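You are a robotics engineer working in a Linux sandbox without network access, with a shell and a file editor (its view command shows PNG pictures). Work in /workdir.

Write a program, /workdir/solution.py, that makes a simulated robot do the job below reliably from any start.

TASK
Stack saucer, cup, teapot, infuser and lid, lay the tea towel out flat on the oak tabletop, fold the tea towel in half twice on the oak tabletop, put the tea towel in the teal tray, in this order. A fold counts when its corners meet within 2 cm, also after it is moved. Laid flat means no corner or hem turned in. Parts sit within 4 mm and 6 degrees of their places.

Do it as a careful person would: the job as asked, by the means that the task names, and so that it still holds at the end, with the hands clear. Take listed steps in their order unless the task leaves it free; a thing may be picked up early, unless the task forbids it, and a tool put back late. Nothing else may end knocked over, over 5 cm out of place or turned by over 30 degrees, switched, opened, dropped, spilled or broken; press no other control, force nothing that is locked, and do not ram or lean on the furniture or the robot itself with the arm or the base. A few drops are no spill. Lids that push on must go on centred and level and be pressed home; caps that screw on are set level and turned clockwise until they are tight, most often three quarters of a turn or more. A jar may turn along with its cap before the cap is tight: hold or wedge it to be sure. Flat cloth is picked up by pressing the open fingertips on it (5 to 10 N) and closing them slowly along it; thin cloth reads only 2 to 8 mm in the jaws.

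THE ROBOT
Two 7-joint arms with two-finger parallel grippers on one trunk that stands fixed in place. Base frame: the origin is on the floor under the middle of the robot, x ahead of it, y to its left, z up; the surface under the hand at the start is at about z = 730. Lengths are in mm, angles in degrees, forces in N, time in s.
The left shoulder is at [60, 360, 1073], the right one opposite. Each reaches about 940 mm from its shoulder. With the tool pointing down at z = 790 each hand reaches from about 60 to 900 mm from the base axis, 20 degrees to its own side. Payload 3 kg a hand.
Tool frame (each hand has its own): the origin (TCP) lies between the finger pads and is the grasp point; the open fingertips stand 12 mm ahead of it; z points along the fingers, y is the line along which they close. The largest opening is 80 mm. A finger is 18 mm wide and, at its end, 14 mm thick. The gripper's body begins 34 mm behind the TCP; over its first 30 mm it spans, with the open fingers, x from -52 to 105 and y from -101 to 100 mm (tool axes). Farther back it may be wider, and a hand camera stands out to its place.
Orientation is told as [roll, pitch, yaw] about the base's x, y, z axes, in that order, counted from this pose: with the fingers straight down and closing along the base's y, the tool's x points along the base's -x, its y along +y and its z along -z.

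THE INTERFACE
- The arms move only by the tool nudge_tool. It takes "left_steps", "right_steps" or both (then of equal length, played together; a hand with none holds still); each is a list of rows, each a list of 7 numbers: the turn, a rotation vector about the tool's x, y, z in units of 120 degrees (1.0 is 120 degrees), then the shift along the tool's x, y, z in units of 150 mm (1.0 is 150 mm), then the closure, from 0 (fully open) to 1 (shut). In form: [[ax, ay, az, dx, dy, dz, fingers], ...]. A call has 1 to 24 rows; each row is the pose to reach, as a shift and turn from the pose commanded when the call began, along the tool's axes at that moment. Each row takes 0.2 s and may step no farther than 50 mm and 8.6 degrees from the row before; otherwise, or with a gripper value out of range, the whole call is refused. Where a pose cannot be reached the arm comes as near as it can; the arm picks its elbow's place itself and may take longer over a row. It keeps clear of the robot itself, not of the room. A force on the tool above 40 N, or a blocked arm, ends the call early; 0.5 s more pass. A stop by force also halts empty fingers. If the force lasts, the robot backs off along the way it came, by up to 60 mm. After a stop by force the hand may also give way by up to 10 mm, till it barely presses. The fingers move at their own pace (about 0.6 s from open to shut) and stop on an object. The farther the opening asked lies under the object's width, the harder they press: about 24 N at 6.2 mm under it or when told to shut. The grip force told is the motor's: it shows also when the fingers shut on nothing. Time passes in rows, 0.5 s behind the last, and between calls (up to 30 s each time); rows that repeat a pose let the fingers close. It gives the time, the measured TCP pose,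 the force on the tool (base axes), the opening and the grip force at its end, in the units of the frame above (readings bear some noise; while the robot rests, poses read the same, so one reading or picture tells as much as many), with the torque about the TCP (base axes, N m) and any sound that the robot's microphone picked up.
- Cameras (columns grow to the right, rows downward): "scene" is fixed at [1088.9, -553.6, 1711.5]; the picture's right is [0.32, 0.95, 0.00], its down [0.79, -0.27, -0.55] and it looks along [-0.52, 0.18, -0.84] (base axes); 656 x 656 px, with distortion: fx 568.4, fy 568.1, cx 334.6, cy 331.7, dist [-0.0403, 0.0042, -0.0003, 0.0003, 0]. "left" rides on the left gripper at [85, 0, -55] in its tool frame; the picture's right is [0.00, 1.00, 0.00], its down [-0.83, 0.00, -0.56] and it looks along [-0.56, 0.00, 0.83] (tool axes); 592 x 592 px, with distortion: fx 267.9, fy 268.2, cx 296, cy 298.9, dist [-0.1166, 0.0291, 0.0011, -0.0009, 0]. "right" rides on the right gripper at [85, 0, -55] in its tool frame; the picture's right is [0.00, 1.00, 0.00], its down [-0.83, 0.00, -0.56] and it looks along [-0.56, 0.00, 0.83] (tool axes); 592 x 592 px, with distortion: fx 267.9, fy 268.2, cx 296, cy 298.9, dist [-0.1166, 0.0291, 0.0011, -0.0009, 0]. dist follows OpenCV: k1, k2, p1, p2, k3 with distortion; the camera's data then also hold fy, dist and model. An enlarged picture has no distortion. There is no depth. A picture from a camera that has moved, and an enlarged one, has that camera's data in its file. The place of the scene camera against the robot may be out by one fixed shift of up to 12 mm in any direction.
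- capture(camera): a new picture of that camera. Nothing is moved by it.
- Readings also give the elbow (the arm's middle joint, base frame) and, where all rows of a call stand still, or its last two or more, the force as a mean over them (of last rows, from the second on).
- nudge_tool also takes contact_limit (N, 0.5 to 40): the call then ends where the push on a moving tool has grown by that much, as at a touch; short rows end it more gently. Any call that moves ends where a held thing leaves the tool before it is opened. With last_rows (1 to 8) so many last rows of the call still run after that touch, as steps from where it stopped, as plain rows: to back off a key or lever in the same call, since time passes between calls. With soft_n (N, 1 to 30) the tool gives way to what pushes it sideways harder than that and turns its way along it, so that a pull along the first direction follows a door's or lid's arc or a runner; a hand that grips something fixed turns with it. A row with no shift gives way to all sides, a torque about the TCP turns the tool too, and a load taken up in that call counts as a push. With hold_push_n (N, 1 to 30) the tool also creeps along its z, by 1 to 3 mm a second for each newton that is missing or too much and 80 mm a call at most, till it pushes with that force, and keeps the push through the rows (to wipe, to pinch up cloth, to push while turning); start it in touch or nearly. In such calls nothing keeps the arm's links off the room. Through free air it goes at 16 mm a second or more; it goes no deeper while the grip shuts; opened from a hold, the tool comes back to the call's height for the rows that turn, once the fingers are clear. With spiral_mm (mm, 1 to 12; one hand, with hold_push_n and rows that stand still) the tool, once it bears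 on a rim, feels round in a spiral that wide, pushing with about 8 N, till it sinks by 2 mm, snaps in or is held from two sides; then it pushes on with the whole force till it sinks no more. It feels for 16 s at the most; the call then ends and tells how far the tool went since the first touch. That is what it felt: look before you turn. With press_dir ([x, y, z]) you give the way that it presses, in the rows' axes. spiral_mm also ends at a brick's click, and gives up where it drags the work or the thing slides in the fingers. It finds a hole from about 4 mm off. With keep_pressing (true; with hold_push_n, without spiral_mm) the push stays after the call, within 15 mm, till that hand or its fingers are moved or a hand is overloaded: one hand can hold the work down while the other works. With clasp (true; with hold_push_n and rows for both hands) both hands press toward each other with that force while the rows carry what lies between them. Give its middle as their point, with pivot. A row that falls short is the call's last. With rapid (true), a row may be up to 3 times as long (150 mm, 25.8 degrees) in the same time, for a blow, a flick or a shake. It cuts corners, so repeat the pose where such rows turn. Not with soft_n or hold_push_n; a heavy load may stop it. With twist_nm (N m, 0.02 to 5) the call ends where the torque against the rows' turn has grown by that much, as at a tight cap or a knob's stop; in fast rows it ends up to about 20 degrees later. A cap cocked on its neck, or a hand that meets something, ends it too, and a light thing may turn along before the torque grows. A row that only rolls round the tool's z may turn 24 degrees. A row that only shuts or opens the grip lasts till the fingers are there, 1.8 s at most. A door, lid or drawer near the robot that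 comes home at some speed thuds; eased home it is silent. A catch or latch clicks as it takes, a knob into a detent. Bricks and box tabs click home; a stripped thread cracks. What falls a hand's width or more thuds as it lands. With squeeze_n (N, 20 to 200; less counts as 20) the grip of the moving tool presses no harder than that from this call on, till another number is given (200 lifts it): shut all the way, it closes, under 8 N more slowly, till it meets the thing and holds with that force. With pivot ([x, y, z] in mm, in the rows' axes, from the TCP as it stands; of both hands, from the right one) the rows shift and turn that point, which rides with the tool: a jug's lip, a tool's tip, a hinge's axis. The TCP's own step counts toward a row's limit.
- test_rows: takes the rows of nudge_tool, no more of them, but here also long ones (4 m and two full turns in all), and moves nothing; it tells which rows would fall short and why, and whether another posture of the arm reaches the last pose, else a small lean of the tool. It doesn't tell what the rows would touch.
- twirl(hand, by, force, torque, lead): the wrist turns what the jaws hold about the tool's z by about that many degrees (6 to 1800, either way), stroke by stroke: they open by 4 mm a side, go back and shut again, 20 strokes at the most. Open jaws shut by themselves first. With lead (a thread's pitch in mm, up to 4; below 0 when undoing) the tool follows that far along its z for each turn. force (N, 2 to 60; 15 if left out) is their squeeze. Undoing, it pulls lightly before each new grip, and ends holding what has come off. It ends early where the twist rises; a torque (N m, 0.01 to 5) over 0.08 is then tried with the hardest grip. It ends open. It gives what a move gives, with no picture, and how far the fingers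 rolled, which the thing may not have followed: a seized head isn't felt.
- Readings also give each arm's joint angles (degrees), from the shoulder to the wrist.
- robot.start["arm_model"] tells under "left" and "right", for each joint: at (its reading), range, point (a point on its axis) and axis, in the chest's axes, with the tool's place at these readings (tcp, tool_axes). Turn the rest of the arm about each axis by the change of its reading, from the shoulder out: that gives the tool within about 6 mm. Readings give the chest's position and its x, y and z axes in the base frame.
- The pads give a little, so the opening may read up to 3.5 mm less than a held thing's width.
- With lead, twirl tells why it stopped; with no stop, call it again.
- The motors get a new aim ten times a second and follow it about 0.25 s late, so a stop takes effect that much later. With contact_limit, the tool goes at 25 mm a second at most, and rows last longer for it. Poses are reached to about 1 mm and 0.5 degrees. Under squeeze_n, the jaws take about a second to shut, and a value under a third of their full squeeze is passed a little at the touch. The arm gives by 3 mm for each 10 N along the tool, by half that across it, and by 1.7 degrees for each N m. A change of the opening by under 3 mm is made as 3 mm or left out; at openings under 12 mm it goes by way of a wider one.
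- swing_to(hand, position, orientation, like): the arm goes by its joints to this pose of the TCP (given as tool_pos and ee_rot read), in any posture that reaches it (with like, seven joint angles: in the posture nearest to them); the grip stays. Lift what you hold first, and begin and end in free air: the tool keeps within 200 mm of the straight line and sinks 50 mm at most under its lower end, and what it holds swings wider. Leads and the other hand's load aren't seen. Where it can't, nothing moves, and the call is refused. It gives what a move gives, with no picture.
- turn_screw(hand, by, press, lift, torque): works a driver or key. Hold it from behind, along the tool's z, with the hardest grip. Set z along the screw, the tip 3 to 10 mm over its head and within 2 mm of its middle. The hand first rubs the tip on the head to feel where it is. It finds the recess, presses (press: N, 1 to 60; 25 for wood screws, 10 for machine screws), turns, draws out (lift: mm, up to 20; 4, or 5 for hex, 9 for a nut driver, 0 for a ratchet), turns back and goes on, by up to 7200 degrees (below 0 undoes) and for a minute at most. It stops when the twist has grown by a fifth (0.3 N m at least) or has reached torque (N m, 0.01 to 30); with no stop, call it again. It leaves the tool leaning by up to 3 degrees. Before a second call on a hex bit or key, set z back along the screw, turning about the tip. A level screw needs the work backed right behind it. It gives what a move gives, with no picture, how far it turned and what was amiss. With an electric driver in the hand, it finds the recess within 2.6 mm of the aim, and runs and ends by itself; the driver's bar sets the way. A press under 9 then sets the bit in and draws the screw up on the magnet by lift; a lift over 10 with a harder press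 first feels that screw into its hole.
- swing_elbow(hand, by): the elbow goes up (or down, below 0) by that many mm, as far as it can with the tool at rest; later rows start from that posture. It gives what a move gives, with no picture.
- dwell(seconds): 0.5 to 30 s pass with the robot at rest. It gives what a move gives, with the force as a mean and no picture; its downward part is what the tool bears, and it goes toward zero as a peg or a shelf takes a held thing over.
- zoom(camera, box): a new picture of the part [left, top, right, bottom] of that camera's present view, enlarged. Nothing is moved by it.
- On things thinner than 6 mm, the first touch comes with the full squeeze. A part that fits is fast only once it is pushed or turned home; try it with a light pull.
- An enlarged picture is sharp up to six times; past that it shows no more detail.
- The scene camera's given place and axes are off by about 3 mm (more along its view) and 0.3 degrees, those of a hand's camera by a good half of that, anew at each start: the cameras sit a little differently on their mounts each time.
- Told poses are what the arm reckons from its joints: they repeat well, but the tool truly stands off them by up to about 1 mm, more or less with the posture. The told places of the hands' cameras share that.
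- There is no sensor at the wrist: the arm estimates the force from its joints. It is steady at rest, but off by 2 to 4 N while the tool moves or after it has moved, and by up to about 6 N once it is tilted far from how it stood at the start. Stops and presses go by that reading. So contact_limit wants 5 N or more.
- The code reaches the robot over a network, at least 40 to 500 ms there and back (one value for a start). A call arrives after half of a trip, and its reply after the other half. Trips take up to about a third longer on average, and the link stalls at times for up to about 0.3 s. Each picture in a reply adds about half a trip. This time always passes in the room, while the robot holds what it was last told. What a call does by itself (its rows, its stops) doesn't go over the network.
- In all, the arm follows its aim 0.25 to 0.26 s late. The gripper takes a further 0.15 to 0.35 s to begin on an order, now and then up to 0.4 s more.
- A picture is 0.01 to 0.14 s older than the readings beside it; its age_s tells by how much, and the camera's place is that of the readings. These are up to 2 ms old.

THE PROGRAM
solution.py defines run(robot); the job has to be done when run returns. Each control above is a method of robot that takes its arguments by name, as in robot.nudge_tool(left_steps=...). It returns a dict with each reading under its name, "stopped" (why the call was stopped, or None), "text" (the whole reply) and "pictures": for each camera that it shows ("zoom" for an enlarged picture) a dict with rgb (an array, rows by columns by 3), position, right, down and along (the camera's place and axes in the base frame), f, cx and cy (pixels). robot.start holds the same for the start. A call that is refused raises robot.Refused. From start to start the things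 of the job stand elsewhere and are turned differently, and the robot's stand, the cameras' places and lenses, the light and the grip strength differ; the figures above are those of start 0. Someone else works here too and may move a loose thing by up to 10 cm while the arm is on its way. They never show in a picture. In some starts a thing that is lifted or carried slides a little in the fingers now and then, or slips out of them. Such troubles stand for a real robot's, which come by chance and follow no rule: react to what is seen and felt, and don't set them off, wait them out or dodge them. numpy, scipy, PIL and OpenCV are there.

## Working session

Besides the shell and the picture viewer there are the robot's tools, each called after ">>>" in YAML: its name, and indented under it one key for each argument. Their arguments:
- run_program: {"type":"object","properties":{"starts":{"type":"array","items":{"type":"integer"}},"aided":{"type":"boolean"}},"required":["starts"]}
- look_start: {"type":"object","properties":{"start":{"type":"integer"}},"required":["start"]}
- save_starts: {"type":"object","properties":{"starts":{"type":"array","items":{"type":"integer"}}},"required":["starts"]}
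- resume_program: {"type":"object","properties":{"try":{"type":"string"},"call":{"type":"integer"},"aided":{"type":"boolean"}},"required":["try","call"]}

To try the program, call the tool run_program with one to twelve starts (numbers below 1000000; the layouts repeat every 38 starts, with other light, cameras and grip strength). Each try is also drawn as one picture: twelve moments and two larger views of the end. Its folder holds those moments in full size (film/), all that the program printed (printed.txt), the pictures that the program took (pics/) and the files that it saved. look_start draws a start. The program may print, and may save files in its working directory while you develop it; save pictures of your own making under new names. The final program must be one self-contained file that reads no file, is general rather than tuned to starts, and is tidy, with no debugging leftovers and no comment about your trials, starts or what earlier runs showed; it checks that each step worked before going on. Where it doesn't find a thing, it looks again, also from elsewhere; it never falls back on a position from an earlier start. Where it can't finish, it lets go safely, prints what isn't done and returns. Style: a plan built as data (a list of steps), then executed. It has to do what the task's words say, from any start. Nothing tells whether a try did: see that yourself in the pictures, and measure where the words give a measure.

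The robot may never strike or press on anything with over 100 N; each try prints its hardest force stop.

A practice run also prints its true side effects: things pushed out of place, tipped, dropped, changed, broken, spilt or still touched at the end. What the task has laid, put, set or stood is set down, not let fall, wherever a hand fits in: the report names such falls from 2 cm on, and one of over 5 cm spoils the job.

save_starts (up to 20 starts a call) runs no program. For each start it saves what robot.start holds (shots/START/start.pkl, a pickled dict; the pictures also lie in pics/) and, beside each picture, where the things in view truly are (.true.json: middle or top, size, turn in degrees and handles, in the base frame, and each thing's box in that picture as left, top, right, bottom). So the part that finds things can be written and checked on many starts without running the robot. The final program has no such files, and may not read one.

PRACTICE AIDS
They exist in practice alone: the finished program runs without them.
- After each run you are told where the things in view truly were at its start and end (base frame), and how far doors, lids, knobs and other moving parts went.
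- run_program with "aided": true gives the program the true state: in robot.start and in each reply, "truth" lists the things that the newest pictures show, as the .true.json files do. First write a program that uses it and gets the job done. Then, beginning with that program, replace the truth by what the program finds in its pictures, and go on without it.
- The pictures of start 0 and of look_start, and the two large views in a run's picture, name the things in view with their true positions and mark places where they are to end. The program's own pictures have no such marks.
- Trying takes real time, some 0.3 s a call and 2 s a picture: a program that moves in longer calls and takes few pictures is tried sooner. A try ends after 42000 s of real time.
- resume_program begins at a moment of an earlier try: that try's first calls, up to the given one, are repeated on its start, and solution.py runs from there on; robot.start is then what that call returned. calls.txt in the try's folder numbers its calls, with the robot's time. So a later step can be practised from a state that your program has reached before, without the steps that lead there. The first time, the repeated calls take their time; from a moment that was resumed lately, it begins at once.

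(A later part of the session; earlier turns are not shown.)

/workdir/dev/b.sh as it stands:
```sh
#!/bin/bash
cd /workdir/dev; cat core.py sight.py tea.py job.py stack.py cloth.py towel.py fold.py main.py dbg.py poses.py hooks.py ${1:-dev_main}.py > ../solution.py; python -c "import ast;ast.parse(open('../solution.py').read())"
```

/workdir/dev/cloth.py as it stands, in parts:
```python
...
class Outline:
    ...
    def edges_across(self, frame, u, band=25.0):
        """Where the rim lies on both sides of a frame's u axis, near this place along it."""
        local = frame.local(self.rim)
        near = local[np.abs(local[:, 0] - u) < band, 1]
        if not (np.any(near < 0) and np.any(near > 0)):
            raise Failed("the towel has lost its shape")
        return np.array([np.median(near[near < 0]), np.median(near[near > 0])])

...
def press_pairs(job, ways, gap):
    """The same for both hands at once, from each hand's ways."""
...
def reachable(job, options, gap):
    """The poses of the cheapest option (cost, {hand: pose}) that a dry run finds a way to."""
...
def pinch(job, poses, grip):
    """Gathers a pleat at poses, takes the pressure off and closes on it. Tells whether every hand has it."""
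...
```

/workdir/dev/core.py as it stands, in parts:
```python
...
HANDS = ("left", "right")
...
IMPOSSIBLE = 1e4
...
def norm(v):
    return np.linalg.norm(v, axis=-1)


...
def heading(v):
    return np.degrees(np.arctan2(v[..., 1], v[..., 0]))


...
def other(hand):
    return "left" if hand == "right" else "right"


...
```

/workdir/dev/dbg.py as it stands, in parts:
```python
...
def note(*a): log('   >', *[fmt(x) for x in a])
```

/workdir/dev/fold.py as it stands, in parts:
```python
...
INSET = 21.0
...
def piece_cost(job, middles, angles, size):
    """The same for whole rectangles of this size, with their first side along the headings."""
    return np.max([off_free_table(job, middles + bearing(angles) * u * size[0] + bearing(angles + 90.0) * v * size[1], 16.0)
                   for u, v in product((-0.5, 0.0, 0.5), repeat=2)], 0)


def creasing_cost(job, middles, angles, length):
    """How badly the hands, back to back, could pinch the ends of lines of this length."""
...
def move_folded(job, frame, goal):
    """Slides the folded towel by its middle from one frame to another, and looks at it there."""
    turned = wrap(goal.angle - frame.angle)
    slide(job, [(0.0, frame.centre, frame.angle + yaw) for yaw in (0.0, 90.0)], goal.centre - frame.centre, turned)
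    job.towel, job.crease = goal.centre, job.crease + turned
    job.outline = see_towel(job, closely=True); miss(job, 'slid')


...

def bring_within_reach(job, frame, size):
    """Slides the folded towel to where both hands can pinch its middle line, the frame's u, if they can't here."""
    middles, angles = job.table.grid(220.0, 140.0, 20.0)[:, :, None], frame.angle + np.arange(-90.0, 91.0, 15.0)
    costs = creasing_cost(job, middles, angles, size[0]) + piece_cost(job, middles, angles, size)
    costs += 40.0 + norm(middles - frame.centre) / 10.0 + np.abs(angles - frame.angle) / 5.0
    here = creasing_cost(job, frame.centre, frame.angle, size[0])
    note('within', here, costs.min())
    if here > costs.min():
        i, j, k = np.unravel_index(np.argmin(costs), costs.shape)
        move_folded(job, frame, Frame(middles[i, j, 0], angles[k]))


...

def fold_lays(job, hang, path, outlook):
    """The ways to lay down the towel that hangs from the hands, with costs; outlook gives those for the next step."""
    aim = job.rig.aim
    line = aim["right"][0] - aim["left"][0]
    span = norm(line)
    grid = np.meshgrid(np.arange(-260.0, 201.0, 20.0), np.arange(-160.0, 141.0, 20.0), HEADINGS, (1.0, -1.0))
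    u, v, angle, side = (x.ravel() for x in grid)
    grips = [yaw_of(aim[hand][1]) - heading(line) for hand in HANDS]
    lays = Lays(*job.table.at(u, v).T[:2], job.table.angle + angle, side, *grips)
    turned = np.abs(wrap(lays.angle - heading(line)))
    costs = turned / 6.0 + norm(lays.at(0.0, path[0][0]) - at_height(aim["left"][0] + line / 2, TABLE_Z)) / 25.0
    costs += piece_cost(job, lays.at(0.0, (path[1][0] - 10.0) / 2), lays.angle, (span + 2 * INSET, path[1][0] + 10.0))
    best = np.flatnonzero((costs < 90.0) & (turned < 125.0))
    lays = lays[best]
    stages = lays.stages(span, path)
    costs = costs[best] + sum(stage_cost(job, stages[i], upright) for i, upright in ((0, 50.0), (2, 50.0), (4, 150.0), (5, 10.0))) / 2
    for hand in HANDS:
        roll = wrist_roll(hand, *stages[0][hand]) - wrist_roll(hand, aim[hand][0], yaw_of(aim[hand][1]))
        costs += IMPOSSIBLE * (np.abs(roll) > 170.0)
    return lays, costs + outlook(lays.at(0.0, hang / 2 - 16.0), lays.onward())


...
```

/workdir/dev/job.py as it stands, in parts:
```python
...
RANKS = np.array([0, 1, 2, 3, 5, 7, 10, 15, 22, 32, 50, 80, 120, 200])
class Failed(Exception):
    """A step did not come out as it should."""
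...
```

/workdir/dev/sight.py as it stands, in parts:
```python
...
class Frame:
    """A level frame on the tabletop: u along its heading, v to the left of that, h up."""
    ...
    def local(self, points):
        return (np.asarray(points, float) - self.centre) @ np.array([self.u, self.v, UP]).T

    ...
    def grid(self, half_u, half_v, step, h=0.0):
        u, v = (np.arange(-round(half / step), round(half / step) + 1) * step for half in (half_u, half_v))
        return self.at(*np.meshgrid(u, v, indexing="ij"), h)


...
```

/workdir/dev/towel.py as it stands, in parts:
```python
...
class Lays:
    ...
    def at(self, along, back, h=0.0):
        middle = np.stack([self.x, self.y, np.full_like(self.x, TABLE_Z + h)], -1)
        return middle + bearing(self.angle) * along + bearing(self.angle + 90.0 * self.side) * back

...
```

```bash
cd /tmp; for p in "10 32" "26 1"; do for n in $p; do (python /workdir/dev/mock.py $n -v > /tmp/m$n.txt) & done; wait; done; for n in 10 32 26 1; do grep -E '^   > (FAILED|choose (lay|spread)|within)|state|Trace' /tmp/m$n.txt | cut -c1-130; done
```

```text
   > choose spread the towel 13.44 39.00 ((l [-318.0, 77.0, 40.0] -74) (r [-317.0, -157.0, 40.0] 81))
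   > FAILED lay the tea towel out flat a corner or hem of the towel is turned in 318.00
   > choose spread the towel 25.03 34.43 ((l [-318.0, 65.0, 40.0] 120) (r [-317.0, -169.0, 40.0] 90))
   > choose lay the fold down 22.53 18.27 ((l [44.0, 96.0, 35.0] -89) (r [45.0, -136.0, 35.0] 89))
   > within 14.55 50.80
   > choose lay the fold down 36.15 11.53 ((l [-80.0, -144.0, 35.0] -179) (r [-239.0, -144.0, 35.0] 0))
10 state put_away sim s 523 calls 272 cpu 37
   > choose spread the towel 108.97 12.20 ((l [-282.0, 41.0, 40.0] -134) (r [-282.0, -193.0, 40.0] 110))
   > FAILED lay the tea towel out flat a corner or hem of the towel is turned in 298.80
   > choose spread the towel 71.09 13.82 ((l [-306.0, 53.0, 40.0] -152) (r [-306.0, -181.0, 40.0] 127))
   > choose lay the fold down 61.21 10.78 ((l [145.0, 96.0, 35.0] -90) (r [145.0, -136.0, 35.0] 89))
   > within 53.25 64.17
   > FAILED fold the tea towel in half again the hands do not get to the towel 410.60
   > choose spread the towel 109.14 10.80 ((l [-282.0, 41.0, 40.0] -133) (r [-282.0, -193.0, 40.0] 111))
   > choose lay the fold down 61.20 10.76 ((l [145.0, 96.0, 35.0] -89) (r [145.0, -136.0, 35.0] 90))
   > within 53.17 64.14
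   > FAILED fold the tea towel in half again the hands do not get to the towel 591.00
   > choose spread the towel 108.96 12.18 ((l [-282.0, 41.0, 40.0] -134) (r [-282.0, -193.0, 40.0] 110))
   > choose lay the fold down 61.20 10.75 ((l [145.0, 96.0, 35.0] -89) (r [145.0, -136.0, 35.0] 90))
   > within 53.26 64.17
   > FAILED fold the tea towel in half again the hands do not get to the towel 769.20
   > choose spread the towel 109.56 11.41 ((l [-282.0, 41.0, 40.0] -133) (r [-282.0, -193.0, 40.0] 110))
   > choose lay the fold down 61.20 10.77 ((l [145.0, 96.0, 35.0] -90) (r [145.0, -136.0, 35.0] 90))
   > within 53.26 64.17
   > FAILED fold the tea towel in half again the hands do not get to the towel 949.60
   > choose spread the towel 108.96 12.17 ((l [-282.0, 41.0, 40.0] -134) (r [-282.0, -193.0, 40.0] 110))
   > choose lay the fold down 61.20 10.75 ((l [145.0, 96.0, 35.0] -89) (r [145.0, -136.0, 35.0] 89))
32 state fold_across sim s 1133 calls 571 cpu 61
   > choose spread the towel 39.63 17.99 ((l [-318.0, 77.0, 40.0] -80) (r [-318.0, -157.0, 40.0] 44))
   > FAILED lay the tea towel out flat a corner or hem of the towel is turned in 310.80
   > choose spread the towel 36.96 3.11 
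   > choose spread the towel 37.81 16.32 ((l [-318.0, 77.0, 40.0] -82) (r [-318.0, -157.0, 40.0] 127))
   > choose lay the fold down 42.34 26.00 ((l [145.0, 76.0, 35.0] -89) (r [145.0, -156.0, 35.0] 89))
   > within 45.80 58.86
   > choose lay the fold down 70.62 21.70 ((l [145.0, 19.0, 35.0] -90) (r [145.0, -139.0, 35.0] 90))
26 state put_away sim s 509 calls 270 cpu 34
   > choose spread the towel 5.28 39.00 ((l [-318.0, 77.0, 40.0] -73) (r [-318.0, -157.0, 40.0] 81))
   > FAILED lay the tea towel out flat a corner or hem of the towel is turned in 306.00
   > choose spread the towel 8.27 38.42 ((l [-318.0, 65.0, 40.0] -62) (r [-318.0, -169.0, 40.0] 97))
   > choose lay the fold down 51.62 15.08 ((l [-305.0, 56.0, 35.0] -89) (r [-305.0, -176.0, 35.0] 89))
   > within 44.88 68.32
   > choose lay the fold down 64.39 28.34 ((l [82.0, 68.0, 35.0] -75) (r [124.0, -85.0, 35.0] 104))
1 state put_away sim s 490 calls 265 cpu 35
```

```bash
cd /workdir/dev; python - <<'E'
s=open('fold.py').read()
a=s.index('def bring_within_reach'); b=s.index('def fold_lays')
s=s[:a]+'''def line_options(job, ends, gap):
    """Costs and poses for pinching both ends of a line, at best with the hands back to back."""
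    angle, options = heading(ends[1] - ends[0]), []
    for first in HANDS:
        for cost, poses in press_pairs(job, {first: [(0.0, ends[0], angle)], other(first): [(0.0, ends[1], angle)]}, gap):
            facing = sum(np.dot(axes[:, 0], np.mean(ends, 0) - p) > 0.0 for p, axes in poses.values())
            options.append((cost + 15.0 * facing, poses))
    return options


def bring_within_reach(job, frame, size):
    """Slides the towel to where both hands can pinch its middle line, the frame's u, if they can't do so well here."""
    def pinching(there):
        ends = there.at(np.array([-1.0, 1.0]) * (size[0] / 2 - INSET), 0.0)
        return min((cost for cost, _ in line_options(job, ends, 60.0)), default=IMPOSSIBLE)

    middles, angles = job.table.grid(220.0, 140.0, 20.0)[:, :, None], frame.angle + np.arange(-90.0, 91.0, 15.0)
    moving = 60.0 + piece_cost(job, middles, angles, size) + norm(middles - frame.centre) / 10.0 + np.abs(angles - frame.angle) / 5.0
    best, goal = pinching(frame), None
    here = best
    for flat in np.argsort(moving + creasing_cost(job, middles, angles, size[0]), axis=None)[RANKS[:10]]:
        i, j, k = np.unravel_index(flat, moving.shape)
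        there = Frame(middles[i, j, 0], angles[k])
        if moving[i, j, k] < best:
            best, goal = min((best, goal), (moving[i, j, k] + pinching(there), there), key=lambda option: option[0])
    note('within', here, best)
    if goal:
        move_folded(job, frame, goal)


def pinch_middle_line(job, outline, frame, size, grip):
    """Pinches the towel with both hands near the ends of its middle line, the frame's u."""
    reach = size[0] / 2 - INSET
    ends = [frame.at(u, outline.edges_across(frame, u * 0.8).mean()) for u in (-reach, reach)]
    note('ends', [job.table.local(e) for e in ends], 'towel')
    if not pinch(job, reachable(job, line_options(job, ends, grip.gap), grip.gap), grip):
        raise Failed("the towel's middle line was not gripped")


'''+s[b:]
open('fold.py','w').write(s)
E
./b.sh; cd /tmp; for n in 32 4; do (python /workdir/dev/mock.py $n -v > /tmp/m$n.txt) & done; wait; for n in 32 4; do grep -E '^   > (FAILED|choose (lay|spread)|within)|state|Trace' /tmp/m$n.txt | cut -c1-130; done
```

```text
   > choose spread the towel 108.97 12.20 ((l [-282.0, 41.0, 40.0] -134) (r [-282.0, -193.0, 40.0] 110))
   > FAILED lay the tea towel out flat a corner or hem of the towel is turned in 298.80
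   > choose spread the towel 71.09 13.82 ((l [-306.0, 53.0, 40.0] -152) (r [-306.0, -181.0, 40.0] 127))
   > choose lay the fold down 61.21 10.78 ((l [145.0, 96.0, 35.0] -90) (r [145.0, -136.0, 35.0] 89))
   > within 10000.00 100.40
   > choose lay the fold down 69.77 5.29 
   > choose lay the fold down 75.04 18.06 ((l [102.0, 88.0, 35.0] -75) (r [143.0, -64.0, 35.0] 105))
32 state put_away sim s 517 calls 275 cpu 35
   > choose spread the towel 34.72 30.24 ((l [-329.0, 85.0, 40.0] -73) (r [-330.0, -149.0, 40.0] 51))
   > FAILED lay the tea towel out flat a corner or hem of the towel is turned in 304.00
   > choose spread the towel 37.57 21.52 ((l [-329.0, 85.0, 40.0] -70) (r [-330.0, -149.0, 40.0] 89))
   > choose lay the fold down 115.84 14.87 ((l [-305.0, 56.0, 35.0] -89) (r [-304.0, -176.0, 35.0] 90))
   > within 10000.00 151.62
   > choose lay the fold down 176.03 10.92 ((l [-304.0, 39.0, 35.0] 90) (r [-305.0, -119.0, 35.0] 89))
4 state put_away sim s 520 calls 277 cpu 36
```

>>> run_program:
  starts: [456,460,488,457,459,482,463,458,466,465,468,471]
  aided: true

```text
start 456: the program ran to its end; ended at 560 s after 298 calls; force stops 0; side effects: none; picture: runs/062_start456/film.png
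truly, at the start (base frame, mm): blue-rimmed saucer middle [385.0, -170.0, 741.0], turned -90.0 degrees; wide teacup middle [520.0, -170.0, 759.0], turned 90.0 degrees; little teapot middle [608.0, -93.0, 770.0], turned -90.0 degrees; tea infuser middle [455.0, -47.0, 758.0], turned -90.0 degrees; teapot lid middle [368.0, -47.0, 748.0], turned -90.0 degrees; tea towel middle [549.0, -422.0, 750.0], its own corners [[488.0, -400.0, 737.0], [448.0, -464.0, 731.0], [528.0, -448.0, 758.0], [670.0, -305.0, 731.0]], 26% lying open; oak tabletop top [561.0, -400.0, 730.0], turned -90.0 degrees; basket top [493.0, -701.0, 734.0], turned -92.0 degrees; teal tray middle [493.0, -701.0, 747.0], turned -92.0 degrees; wooden tea tray middle [490.0, -122.0, 737.0], turned -90.0 degrees
truly, at the end (base frame, mm): blue-rimmed saucer middle [385.0, -170.0, 741.0], turned -90.0 degrees; wide teacup middle [373.0, -169.0, 764.0], turned 179.0 degrees; little teapot middle [388.0, -170.0, 817.0], turned 177.0 degrees; tea infuser middle [388.0, -169.0, 837.0], turned -135.0 degrees; teapot lid middle [389.0, -169.0, 869.0], turned -90.0 degrees; tea towel middle [602.0, 96.0, 79.0], its own corners [[559.0, 109.0, 6.0], [590.0, 57.0, 42.0], [618.0, 245.0, 13.0], [688.0, 39.0, 54.0]], 16% lying open; oak tabletop top [561.0, -400.0, 730.0], turned -90.0 degrees; basket top [493.0, -701.0, 734.0], turned -92.0 degrees; teal tray middle [493.0, -701.0, 747.0], turned -92.0 degrees
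truly, parts that move: coffee mill drawer slides from 0 (shut) to 70 (open) mm: -0 at the start, -0 to -0 on the way, -0 at the end; coffee mill crank turns from 0 (shut) to 360 (open) degrees: -0 at the start, -0 to -0 on the way, -0 at the end
Not done: lay the tea towel out flat
Not done: fold the tea towel in half
Not done: fold the tea towel in half again
Not done: put the tea towel in the teal tray

start 460: the program ran to its end; ended at 700 s after 415 calls; force stops 0; side effects: ts towel is still touched; picture: runs/062_start460/film.png
truly, at the start (base frame, mm): blue-rimmed saucer middle [435.0, -170.0, 741.0], turned -90.0 degrees; wide teacup middle [570.0, -170.0, 759.0], turned 90.0 degrees; little teapot middle [658.0, -93.0, 770.0], turned -90.0 degrees; tea infuser middle [505.0, -47.0, 758.0], turned -90.0 degrees; teapot lid middle [418.0, -47.0, 748.0], turned -90.0 degrees; tea towel middle [592.0, -403.0, 752.0], its own corners [[519.0, -380.0, 735.0], [491.0, -449.0, 731.0], [581.0, -465.0, 762.0], [677.0, -289.0, 731.0]], 21% lying open; oak tabletop top [611.0, -400.0, 730.0], turned -90.0 degrees; basket top [490.0, -695.0, 734.0], turned -95.0 degrees; wooden tea tray middle [540.0, -122.0, 737.0], turned -90.0 degrees; teal tray middle [490.0, -695.0, 747.0], turned -95.0 degrees; pepper mill middle [1000.0, 110.0, 960.0], turned 0.0 degrees
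truly, at the end (base frame, mm): blue-rimmed saucer middle [441.0, -170.0, 741.0], turned -90.0 degrees; wide teacup middle [454.0, -170.0, 764.0], turned 0.0 degrees; little teapot middle [439.0, -170.0, 817.0], turned 0.0 degrees; tea infuser middle [439.0, -171.0, 837.0], turned -90.0 degrees; teapot lid middle [439.0, -170.0, 869.0], turned -90.0 degrees; tea towel middle [672.0, -341.0, 755.0], its own corners [[605.0, -499.0, 735.0], [716.0, -505.0, 731.0], [570.0, -303.0, 733.0], [631.0, -189.0, 819.0]], 38% lying open; oak tabletop top [611.0, -400.0, 730.0], turned -90.0 degrees; basket top [490.0, -695.0, 734.0], turned -95.0 degrees; wooden tea tray middle [540.0, -122.0, 737.0], turned -90.0 degrees; coffee mill drawer middle [1040.0, -157.0, 944.0], slid to -0.0 (shut 0.0, open 70.0); coffee mill middle [1040.0, -130.0, 982.0], turned 0.0 degrees; teal tray middle [490.0, -695.0, 747.0], turned -95.0 degrees
truly, parts that move: coffee mill drawer slides from 0 (shut) to 70 (open) mm: -0 at the start, -0 to -0 on the way, -0 at the end; coffee mill crank turns from 0 (shut) to 360 (open) degrees: -0 at the start, -0 to -0 on the way, -0 at the end
While leaving: no way was found to set the towel down
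Not done: lay the tea towel out flat
Not done: fold the tea towel in half
Not done: fold the tea towel in half again
Not done: put the tea towel in the teal tray

start 488: the program ran to its end; ended at 577 s after 413 calls; force stops 1, the hardest at 49 N; side effects: none; picture: runs/062_start488/film.png
truly, at the start (base frame, mm): blue-rimmed saucer middle [324.0, -133.0, 741.0], turned -86.0 degrees; wide teacup middle [459.0, -124.0, 759.0], turned 94.0 degrees; little teapot middle [544.0, 5.0, 771.0], turned 4.0 degrees; tea infuser middle [385.0, -6.0, 758.0], turned -86.0 degrees; teapot lid middle [299.0, -12.0, 748.0], turned -86.0 degrees; tea towel middle [474.0, -356.0, 747.0], its own corners [[418.0, -342.0, 735.0], [388.0, -444.0, 738.0], [404.0, -369.0, 766.0], [535.0, -228.0, 731.0]], 30% lying open; oak tabletop top [511.0, -350.0, 730.0], turned -90.0 degrees; basket top [416.0, -652.0, 734.0], turned -86.0 degrees; coffee mill middle [940.0, -80.0, 982.0], turned 0.0 degrees; teal tray middle [416.0, -652.0, 747.0], turned -86.0 degrees; coffee mill drawer middle [940.0, -107.0, 944.0], slid to -0.0 (shut 0.0, open 70.0); pepper mill middle [900.0, 160.0, 960.0], turned 0.0 degrees; wooden tea tray middle [426.0, -78.0, 737.0], turned -86.0 degrees; coffee mill crank middle [998.0, -80.0, 1088.0], turned to -0.0 degrees (shut 0.0, open 360.0)
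truly, at the end (base frame, mm): blue-rimmed saucer middle [324.0, -133.0, 741.0], turned -86.0 degrees; wide teacup middle [309.0, -135.0, 764.0], turned -180.0 degrees; little teapot middle [323.0, -136.0, 817.0], turned 175.0 degrees; tea infuser middle [323.0, -138.0, 837.0], turned -81.0 degrees; teapot lid middle [322.0, -138.0, 869.0], turned -86.0 degrees; tea towel middle [451.0, -345.0, 749.0], its own corners [[561.0, -365.0, 731.0], [468.0, -401.0, 755.0], [387.0, -363.0, 750.0], [404.0, -382.0, 733.0]], 21% lying open; oak tabletop top [511.0, -350.0, 730.0], turned -90.0 degrees; basket top [416.0, -652.0, 734.0], turned -86.0 degrees; teal tray middle [416.0, -652.0, 747.0], turned -86.0 degrees
truly, parts that move: coffee mill drawer slides from 0 (shut) to 70 (open) mm: -0 at the start, -0 to -0 on the way, -0 at the end; coffee mill crank turns from 0 (shut) to 360 (open) degrees: -0 at the start, -0 to -0 on the way, -0 at the end
Not done: lay the tea towel out flat
Not done: fold the tea towel in half
Not done: fold the tea towel in half again
Not done: put the tea towel in the teal tray

start 457: the program ran to its end; ended at 628 s after 339 calls; force stops 0; side effects: none; picture: runs/062_start457/film.png
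truly, at the start (base frame, mm): blue-rimmed saucer middle [531.0, 170.0, 741.0], turned -88.0 degrees; wide teacup middle [666.0, 174.0, 759.0], turned 92.0 degrees; little teapot middle [751.0, 252.0, 770.0], turned -88.0 degrees; tea infuser middle [597.0, 295.0, 758.0], turned -88.0 degrees; teapot lid middle [510.0, 292.0, 748.0], turned -88.0 degrees; tea towel middle [680.0, -69.0, 749.0], its own corners [[616.0, -49.0, 731.0], [600.0, -128.0, 740.0], [612.0, -91.0, 790.0], [764.0, 44.0, 731.0]], 27% lying open; oak tabletop top [711.0, -50.0, 730.0], turned -90.0 degrees; basket top [642.0, -354.0, 734.0], turned -92.0 degrees; wooden tea tray middle [634.0, 221.0, 737.0], turned -88.0 degrees; teal tray middle [642.0, -354.0, 747.0], turned -92.0 degrees
truly, at the end (base frame, mm): blue-rimmed saucer middle [538.0, 170.0, 741.0], turned -89.0 degrees; wide teacup middle [551.0, 172.0, 764.0], turned 3.0 degrees; little teapot middle [536.0, 172.0, 817.0], turned 1.0 degrees; tea infuser middle [536.0, 172.0, 837.0], turned -89.0 degrees; teapot lid middle [535.0, 172.0, 869.0], turned -88.0 degrees; tea towel middle [574.0, -121.0, 746.0], its own corners [[450.0, -164.0, 731.0], [573.0, -79.0, 731.0], [576.0, -91.0, 731.0], [541.0, -237.0, 731.0]], 26% lying open; oak tabletop top [711.0, -50.0, 730.0], turned -90.0 degrees; basket top [642.0, -354.0, 734.0], turned -92.0 degrees
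truly, parts that move: coffee mill drawer slides from 0 (shut) to 70 (open) mm: -0 at the start, -0 to -0 on the way, -0 at the end
Not done: lay the tea towel out flat
Not done: fold the tea towel in half
Not done: fold the tea towel in half again
Not done: put the tea towel in the teal tray

start 459: the program ran to its end; ended at 785 s after 380 calls; force stops 0; side effects: none; picture: runs/062_start459/film.png
truly, at the start (base frame, mm): blue-rimmed saucer middle [435.0, 180.0, 741.0], turned -90.0 degrees; wide teacup middle [570.0, 180.0, 759.0], turned 90.0 degrees; little teapot middle [658.0, 256.0, 770.0], turned -90.0 degrees; tea infuser middle [505.0, 303.0, 758.0], turned -90.0 degrees; teapot lid middle [418.0, 303.0, 748.0], turned -90.0 degrees; tea towel middle [617.0, -49.0, 748.0], its own corners [[552.0, -31.0, 731.0], [529.0, -118.0, 742.0], [539.0, -50.0, 770.0], [708.0, 47.0, 731.0]], 29% lying open; oak tabletop top [611.0, -50.0, 730.0], turned -90.0 degrees; basket top [537.0, -345.0, 734.0], turned -93.0 degrees; wooden tea tray middle [540.0, 228.0, 737.0], turned -90.0 degrees; teal tray middle [537.0, -345.0, 747.0], turned -93.0 degrees
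truly, at the end (base frame, mm): blue-rimmed saucer middle [443.0, 179.0, 741.0], turned -89.0 degrees; wide teacup middle [457.0, 177.0, 764.0], turned -2.0 degrees; little teapot middle [444.0, 177.0, 817.0], turned 179.0 degrees; tea infuser middle [445.0, 177.0, 837.0], turned -90.0 degrees; teapot lid middle [445.0, 177.0, 869.0], turned -90.0 degrees; tea towel middle [506.0, -59.0, 744.0], its own corners [[636.0, -87.0, 731.0], [556.0, -74.0, 731.0], [606.0, -52.0, 743.0], [387.0, -81.0, 737.0]], 26% lying open; oak tabletop top [611.0, -50.0, 730.0], turned -90.0 degrees; basket top [537.0, -345.0, 734.0], turned -93.0 degrees
truly, parts that move: coffee mill drawer slides from 0 (shut) to 70 (open) mm: -0 at the start, -0 to -0 on the way, -0 at the end
Not done: lay the tea towel out flat
Not done: fold the tea towel in half
Not done: fold the tea towel in half again
Not done: put the tea towel in the teal tray

start 482: the program ran to its end; ended at 915 s after 532 calls; force stops 0; side effects: none; picture: runs/062_start482/film.png
truly, at the start (base frame, mm): blue-rimmed saucer middle [332.0, 182.0, 741.0], turned -91.0 degrees; wide teacup middle [467.0, 179.0, 759.0], turned 89.0 degrees; little teapot middle [556.0, 253.0, 770.0], turned -91.0 degrees; tea infuser middle [405.0, 304.0, 758.0], turned -91.0 degrees; teapot lid middle [318.0, 306.0, 748.0], turned -91.0 degrees; tea towel middle [415.0, -69.0, 750.0], its own corners [[339.0, -57.0, 732.0], [306.0, -119.0, 733.0], [409.0, -115.0, 754.0], [488.0, 39.0, 731.0]], 23% lying open; oak tabletop top [511.0, -50.0, 730.0], turned -90.0 degrees; basket top [436.0, -351.0, 734.0], turned -90.0 degrees; wooden tea tray middle [438.0, 228.0, 737.0], turned -91.0 degrees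; teal tray middle [436.0, -351.0, 747.0], turned -90.0 degrees; cover board middle [690.0, -288.0, 607.0], turned -90.0 degrees
truly, at the end (base frame, mm): blue-rimmed saucer middle [332.0, 182.0, 741.0], turned -91.0 degrees; wide teacup middle [317.0, 181.0, 764.0], turned -177.0 degrees; little teapot middle [330.0, 182.0, 817.0], turned 5.0 degrees; tea infuser middle [329.0, 181.0, 837.0], turned -135.0 degrees; teapot lid middle [328.0, 181.0, 869.0], turned 172.0 degrees; tea towel middle [425.0, -90.0, 736.0], its own corners [[201.0, -77.0, 728.0], [299.0, 75.0, 731.0], [669.0, -64.0, 732.0], [465.0, -166.0, 731.0]], 71% lying open; oak tabletop top [511.0, -50.0, 730.0], turned -90.0 degrees; basket top [436.0, -351.0, 734.0], turned -90.0 degrees
truly, parts that move: coffee mill drawer slides from 0 (shut) to 70 (open) mm: -0 at the start, -0 to -0 on the way, -0 at the end; coffee mill crank turns from 0 (shut) to 360 (open) degrees: -0 at the start, -0 to -0 on the way, -0 at the end
Not done: lay the tea towel out flat
Not done: fold the tea towel in half
Not done: fold the tea towel in half again
Not done: put the tea towel in the teal tray

start 463: the program ran to its end; ended at 691 s after 434 calls; force stops 0; side effects: none; picture: runs/062_start463/film.png
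truly, at the start (base frame, mm): blue-rimmed saucer middle [485.0, 230.0, 741.0], turned -90.0 degrees; wide teacup middle [620.0, 230.0, 759.0], turned 90.0 degrees; little teapot middle [708.0, 307.0, 770.0], turned -90.0 degrees; tea infuser middle [555.0, 353.0, 758.0], turned -90.0 degrees; teapot lid middle [468.0, 353.0, 748.0], turned -90.0 degrees; tea towel middle [563.0, -13.0, 751.0], its own corners [[523.0, -12.0, 731.0], [498.0, -99.0, 731.0], [528.0, -78.0, 798.0], [597.0, 124.0, 731.0]], 25% lying open; oak tabletop top [661.0, 0.0, 730.0], turned -90.0 degrees; basket top [622.0, -304.0, 734.0], turned -93.0 degrees; teal tray middle [622.0, -304.0, 747.0], turned -93.0 degrees; wooden tea tray middle [590.0, 278.0, 737.0], turned -90.0 degrees
truly, at the end (base frame, mm): blue-rimmed saucer middle [485.0, 230.0, 741.0], turned -90.0 degrees; wide teacup middle [499.0, 232.0, 764.0], turned -1.0 degrees; little teapot middle [487.0, 233.0, 817.0], turned 179.0 degrees; tea infuser middle [488.0, 233.0, 837.0], turned -90.0 degrees; teapot lid middle [488.0, 233.0, 869.0], turned -90.0 degrees; tea towel middle [512.0, 8.0, 748.0], its own corners [[574.0, -45.0, 744.0], [565.0, -61.0, 734.0], [535.0, -72.0, 744.0], [582.0, -37.0, 740.0]], 16% lying open; oak tabletop top [661.0, 0.0, 730.0], turned -90.0 degrees; basket top [622.0, -304.0, 734.0], turned -93.0 degrees
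truly, parts that move: coffee mill drawer slides from 0 (shut) to 70 (open) mm: -0 at the start, -0 to -0 on the way, -0 at the end
Not done: lay the tea towel out flat
Not done: fold the tea towel in half
Not done: fold the tea towel in half again
Not done: put the tea towel in the teal tray

start 458: the program ran to its end; ended at 691 s after 405 calls; force stops 0; side effects: none; picture: runs/062_start458/film.png
truly, at the start (base frame, mm): blue-rimmed saucer middle [357.0, 117.0, 741.0], turned -45.0 degrees; wide teacup middle [452.0, 212.0, 759.0], turned 135.0 degrees; little teapot middle [461.0, 328.0, 770.0], turned -45.0 degrees; tea infuser middle [320.0, 253.0, 758.0], turned -45.0 degrees; teapot lid middle [258.0, 192.0, 748.0], turned -45.0 degrees; tea towel middle [583.0, 57.0, 748.0], its own corners [[528.0, 14.0, 734.0], [580.0, -61.0, 749.0], [606.0, 34.0, 790.0], [547.0, 201.0, 731.0]], 24% lying open; oak tabletop top [644.0, 78.0, 730.0], turned -45.0 degrees; basket top [783.0, -198.0, 734.0], turned -43.0 degrees; wooden tea tray middle [397.0, 225.0, 737.0], turned -45.0 degrees; teal tray middle [783.0, -198.0, 747.0], turned -43.0 degrees; coffee mill middle [757.0, 573.0, 982.0], turned 45.0 degrees; coffee mill drawer middle [776.0, 554.0, 944.0], slid to -0.0 (shut 0.0, open 70.0); coffee mill crank middle [797.0, 614.0, 1088.0], turned to -0.0 degrees (shut 0.0, open 360.0); pepper mill crank middle [583.0, 739.0, 1044.0], turned to 0.0 degrees (shut 0.0, open 360.0)
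truly, at the end (base frame, mm): blue-rimmed saucer middle [357.0, 117.0, 741.0], turned -45.0 degrees; wide teacup middle [347.0, 109.0, 764.0], turned -136.0 degrees; little teapot middle [355.0, 119.0, 817.0], turned -135.0 degrees; tea infuser middle [354.0, 118.0, 837.0], turned -44.0 degrees; teapot lid middle [353.0, 119.0, 869.0], turned -45.0 degrees; tea towel middle [602.0, 20.0, 742.0], its own corners [[517.0, 77.0, 731.0], [599.0, 14.0, 731.0], [616.0, 42.0, 731.0], [533.0, 98.0, 731.0]], 26% lying open; oak tabletop top [644.0, 78.0, 730.0], turned -45.0 degrees; basket top [783.0, -198.0, 734.0], turned -43.0 degrees; pepper mill middle [559.0, 714.0, 960.0], turned 45.0 degrees; pepper mill crank middle [583.0, 739.0, 1044.0], turned to 0.0 degrees (shut 0.0, open 360.0)
truly, parts that move: coffee mill drawer slides from 0 (shut) to 70 (open) mm: -0 at the start, -0 to -0 on the way, -0 at the end; coffee mill crank turns from 0 (shut) to 360 (open) degrees: -0 at the start, -0 to -0 on the way, -0 at the end; pepper mill crank turns from 0 (shut) to 360 (open) degrees: 0 at the start, 0 to 0 on the way, 0 at the end
Not done: lay the tea towel out flat
Not done: fold the tea towel in half
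Not done: fold the tea towel in half again
Not done: put the tea towel in the teal tray

start 466: the program ran to its end; ended at 208 s after 101 calls; force stops 0; side effects: none; picture: runs/062_start466/film.png
truly, at the start (base frame, mm): blue-rimmed saucer middle [357.0, 187.0, 741.0], turned -45.0 degrees; wide teacup middle [452.0, 283.0, 759.0], turned 135.0 degrees; little teapot middle [461.0, 399.0, 770.0], turned -45.0 degrees; tea infuser middle [320.0, 324.0, 758.0], turned -45.0 degrees; teapot lid middle [258.0, 262.0, 748.0], turned -45.0 degrees; tea towel middle [641.0, 135.0, 752.0], its own corners [[585.0, 94.0, 731.0], [625.0, 25.0, 737.0], [662.0, 91.0, 767.0], [613.0, 272.0, 731.0]], 21% lying open; oak tabletop top [644.0, 149.0, 730.0], turned -45.0 degrees; basket top [824.0, -87.0, 734.0], turned -44.0 degrees; coffee mill drawer middle [776.0, 624.0, 944.0], slid to -0.0 (shut 0.0, open 70.0); coffee mill middle [757.0, 643.0, 982.0], turned 45.0 degrees; wooden tea tray middle [397.0, 296.0, 737.0], turned -45.0 degrees; coffee mill crank middle [797.0, 684.0, 1088.0], turned to -0.0 degrees (shut 0.0, open 360.0); pepper mill middle [559.0, 785.0, 960.0], turned 45.0 degrees; pepper mill crank middle [583.0, 810.0, 1044.0], turned to 0.0 degrees (shut 0.0, open 360.0); teal tray middle [824.0, -87.0, 747.0], turned -44.0 degrees
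truly, at the end (base frame, mm): blue-rimmed saucer middle [357.0, 187.0, 741.0], turned -45.0 degrees; wide teacup middle [348.0, 179.0, 764.0], turned -136.0 degrees; little teapot middle [359.0, 190.0, 817.0], turned -134.0 degrees; tea infuser middle [360.0, 189.0, 837.0], turned -90.0 degrees; teapot lid middle [258.0, 262.0, 748.0], turned -45.0 degrees; tea towel middle [641.0, 135.0, 752.0], its own corners [[585.0, 94.0, 731.0], [625.0, 25.0, 737.0], [662.0, 91.0, 767.0], [613.0, 272.0, 731.0]], 21% lying open; oak tabletop top [644.0, 149.0, 730.0], turned -45.0 degrees; basket top [824.0, -87.0, 734.0], turned -44.0 degrees; pepper mill middle [559.0, 785.0, 960.0], turned 45.0 degrees; pepper mill crank middle [583.0, 810.0, 1044.0], turned to 0.0 degrees (shut 0.0, open 360.0)
truly, parts that move: coffee mill drawer slides from 0 (shut) to 70 (open) mm: -0 at the start, -0 to -0 on the way, -0 at the end; coffee mill crank turns from 0 (shut) to 360 (open) degrees: -0 at the start, -0 to -0 on the way, -0 at the end; pepper mill crank turns from 0 (shut) to 360 (open) degrees: 0 at the start, 0 to 0 on the way, 0 at the end
Not done: put the infuser in the teapot
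Not done: put the lid on the infuser
Not done: find where the teal tray leaves room
Not done: lay the tea towel out flat
Not done: fold the tea towel in half
Not done: fold the tea towel in half again
Not done: put the tea towel in the teal tray

start 465: the program ran to its end; ended at 684 s after 390 calls; force stops 1, the hardest at 40 N; side effects: ts towel on the floor; picture: runs/062_start465/film.png
truly, at the start (base frame, mm): blue-rimmed saucer middle [392.0, 81.0, 741.0], turned -45.0 degrees; wide teacup middle [488.0, 177.0, 759.0], turned 135.0 degrees; little teapot middle [496.0, 293.0, 770.0], turned -45.0 degrees; tea infuser middle [355.0, 218.0, 758.0], turned -45.0 degrees; teapot lid middle [293.0, 156.0, 748.0], turned -45.0 degrees; tea towel middle [660.0, 25.0, 748.0], its own corners [[592.0, -4.0, 736.0], [619.0, -82.0, 735.0], [700.0, -25.0, 761.0], [654.0, 120.0, 731.0]], 24% lying open; oak tabletop top [680.0, 43.0, 730.0], turned -45.0 degrees; basket top [825.0, -234.0, 734.0], turned -44.0 degrees; wooden tea tray middle [433.0, 190.0, 737.0], turned -45.0 degrees; teal tray middle [825.0, -234.0, 747.0], turned -44.0 degrees; coffee mill drawer middle [811.0, 518.0, 944.0], slid to -0.0 (shut 0.0, open 70.0); coffee mill middle [792.0, 537.0, 982.0], turned 45.0 degrees
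truly, at the end (base frame, mm): blue-rimmed saucer middle [393.0, 81.0, 741.0], turned -45.0 degrees; wide teacup middle [384.0, 71.0, 764.0], turned -135.0 degrees; little teapot middle [393.0, 81.0, 817.0], turned -134.0 degrees; tea infuser middle [394.0, 80.0, 837.0], turned -45.0 degrees; teapot lid middle [394.0, 80.0, 869.0], turned -45.0 degrees; tea towel middle [511.0, -240.0, 14.0], its own corners [[638.0, -194.0, 1.0], [483.0, -241.0, 1.0], [663.0, -294.0, 15.0], [430.0, -324.0, 1.0]], 28% lying open; oak tabletop top [680.0, 43.0, 730.0], turned -45.0 degrees; basket top [825.0, -234.0, 734.0], turned -44.0 degrees; pepper mill middle [594.0, 679.0, 960.0], turned 45.0 degrees
truly, parts that move: coffee mill drawer slides from 0 (shut) to 70 (open) mm: -0 at the start, -0 to -0 on the way, -0 at the end; pepper mill crank turns from 0 (shut) to 360 (open) degrees: 0 at the start, 0 to 0 on the way, 0 at the end; coffee mill crank turns from 0 (shut) to 360 (open) degrees: -0 at the start, -0 to -0 on the way, -0 at the end
Not done: lay the tea towel out flat
Not done: fold the tea towel in half
Not done: fold the tea towel in half again
Not done: put the tea towel in the teal tray

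start 468: the program ran to its end; ended at 611 s after 354 calls; force stops 0; side effects: none; picture: runs/062_start468/film.png
truly, at the start (base frame, mm): blue-rimmed saucer middle [392.0, 152.0, 741.0], turned -45.0 degrees; wide teacup middle [488.0, 248.0, 759.0], turned 135.0 degrees; little teapot middle [496.0, 364.0, 770.0], turned -45.0 degrees; tea infuser middle [355.0, 288.0, 758.0], turned -45.0 degrees; teapot lid middle [293.0, 227.0, 748.0], turned -45.0 degrees; tea towel middle [610.0, 62.0, 748.0], its own corners [[541.0, 33.0, 731.0], [546.0, -38.0, 731.0], [641.0, -14.0, 759.0], [624.0, 179.0, 752.0]], 24% lying open; oak tabletop top [680.0, 114.0, 730.0], turned -45.0 degrees; basket top [817.0, -166.0, 734.0], turned -47.0 degrees; wooden tea tray middle [433.0, 260.0, 737.0], turned -45.0 degrees; coffee mill middle [792.0, 608.0, 982.0], turned 45.0 degrees; teal tray middle [817.0, -166.0, 747.0], turned -47.0 degrees; coffee mill drawer middle [811.0, 589.0, 944.0], slid to -0.0 (shut 0.0, open 70.0)
truly, at the end (base frame, mm): blue-rimmed saucer middle [392.0, 152.0, 741.0], turned -45.0 degrees; wide teacup middle [382.0, 143.0, 764.0], turned -134.0 degrees; little teapot middle [393.0, 154.0, 817.0], turned -132.0 degrees; tea infuser middle [392.0, 153.0, 837.0], turned -45.0 degrees; teapot lid middle [392.0, 154.0, 869.0], turned -45.0 degrees; tea towel middle [618.0, 109.0, 748.0], its own corners [[608.0, -37.0, 741.0], [621.0, 84.0, 734.0], [613.0, 161.0, 731.0], [611.0, 165.0, 750.0]], 21% lying open; oak tabletop top [680.0, 114.0, 730.0], turned -45.0 degrees; basket top [817.0, -166.0, 734.0], turned -47.0 degrees
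truly, parts that move: coffee mill drawer slides from 0 (shut) to 70 (open) mm: -0 at the start, -0 to -0 on the way, -0 at the end
Not done: lay the tea towel out flat
Not done: fold the tea towel in half
Not done: fold the tea towel in half again
Not done: put the tea towel in the teal tray

start 471: the program ran to its end; ended at 565 s after 333 calls; force stops 0; side effects: none; picture: runs/062_start471/film.png
truly, at the start (base frame, mm): blue-rimmed saucer middle [414.0, 166.0, 741.0], turned -92.0 degrees; wide teacup middle [549.0, 160.0, 759.0], turned 88.0 degrees; little teapot middle [740.0, 212.0, 769.0], turned 54.0 degrees; tea infuser middle [489.0, 286.0, 758.0], turned -92.0 degrees; teapot lid middle [402.0, 289.0, 748.0], turned -92.0 degrees; tea towel middle [527.0, -35.0, 750.0], its own corners [[473.0, -10.0, 731.0], [429.0, -97.0, 744.0], [514.0, -85.0, 774.0], [612.0, 63.0, 731.0]], 26% lying open; oak tabletop top [611.0, -50.0, 730.0], turned -90.0 degrees; basket top [533.0, -353.0, 734.0], turned -93.0 degrees; wooden tea tray middle [521.0, 209.0, 737.0], turned -92.0 degrees; teal tray middle [533.0, -353.0, 747.0], turned -93.0 degrees
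truly, at the end (base frame, mm): blue-rimmed saucer middle [414.0, 166.0, 741.0], turned -92.0 degrees; wide teacup middle [400.0, 164.0, 764.0], turned 180.0 degrees; little teapot middle [413.0, 163.0, 817.0], turned -180.0 degrees; tea infuser middle [414.0, 163.0, 837.0], turned -93.0 degrees; teapot lid middle [413.0, 163.0, 869.0], turned -92.0 degrees; tea towel middle [529.0, -69.0, 732.0], its own corners [[723.0, -100.0, 733.0], [728.0, 60.0, 731.0], [332.0, 48.0, 731.0], [331.0, -147.0, 738.0]], 82% lying open; oak tabletop top [611.0, -50.0, 730.0], turned -90.0 degrees; basket top [533.0, -353.0, 734.0], turned -93.0 degrees
truly, parts that move: coffee mill drawer slides from 0 (shut) to 70 (open) mm: -0 at the start, -0 to -0 on the way, -0 at the end
Not done: lay the tea towel out flat
Not done: fold the tea towel in half
Not done: fold the tea towel in half again
Not done: put the tea towel in the teal tray
```

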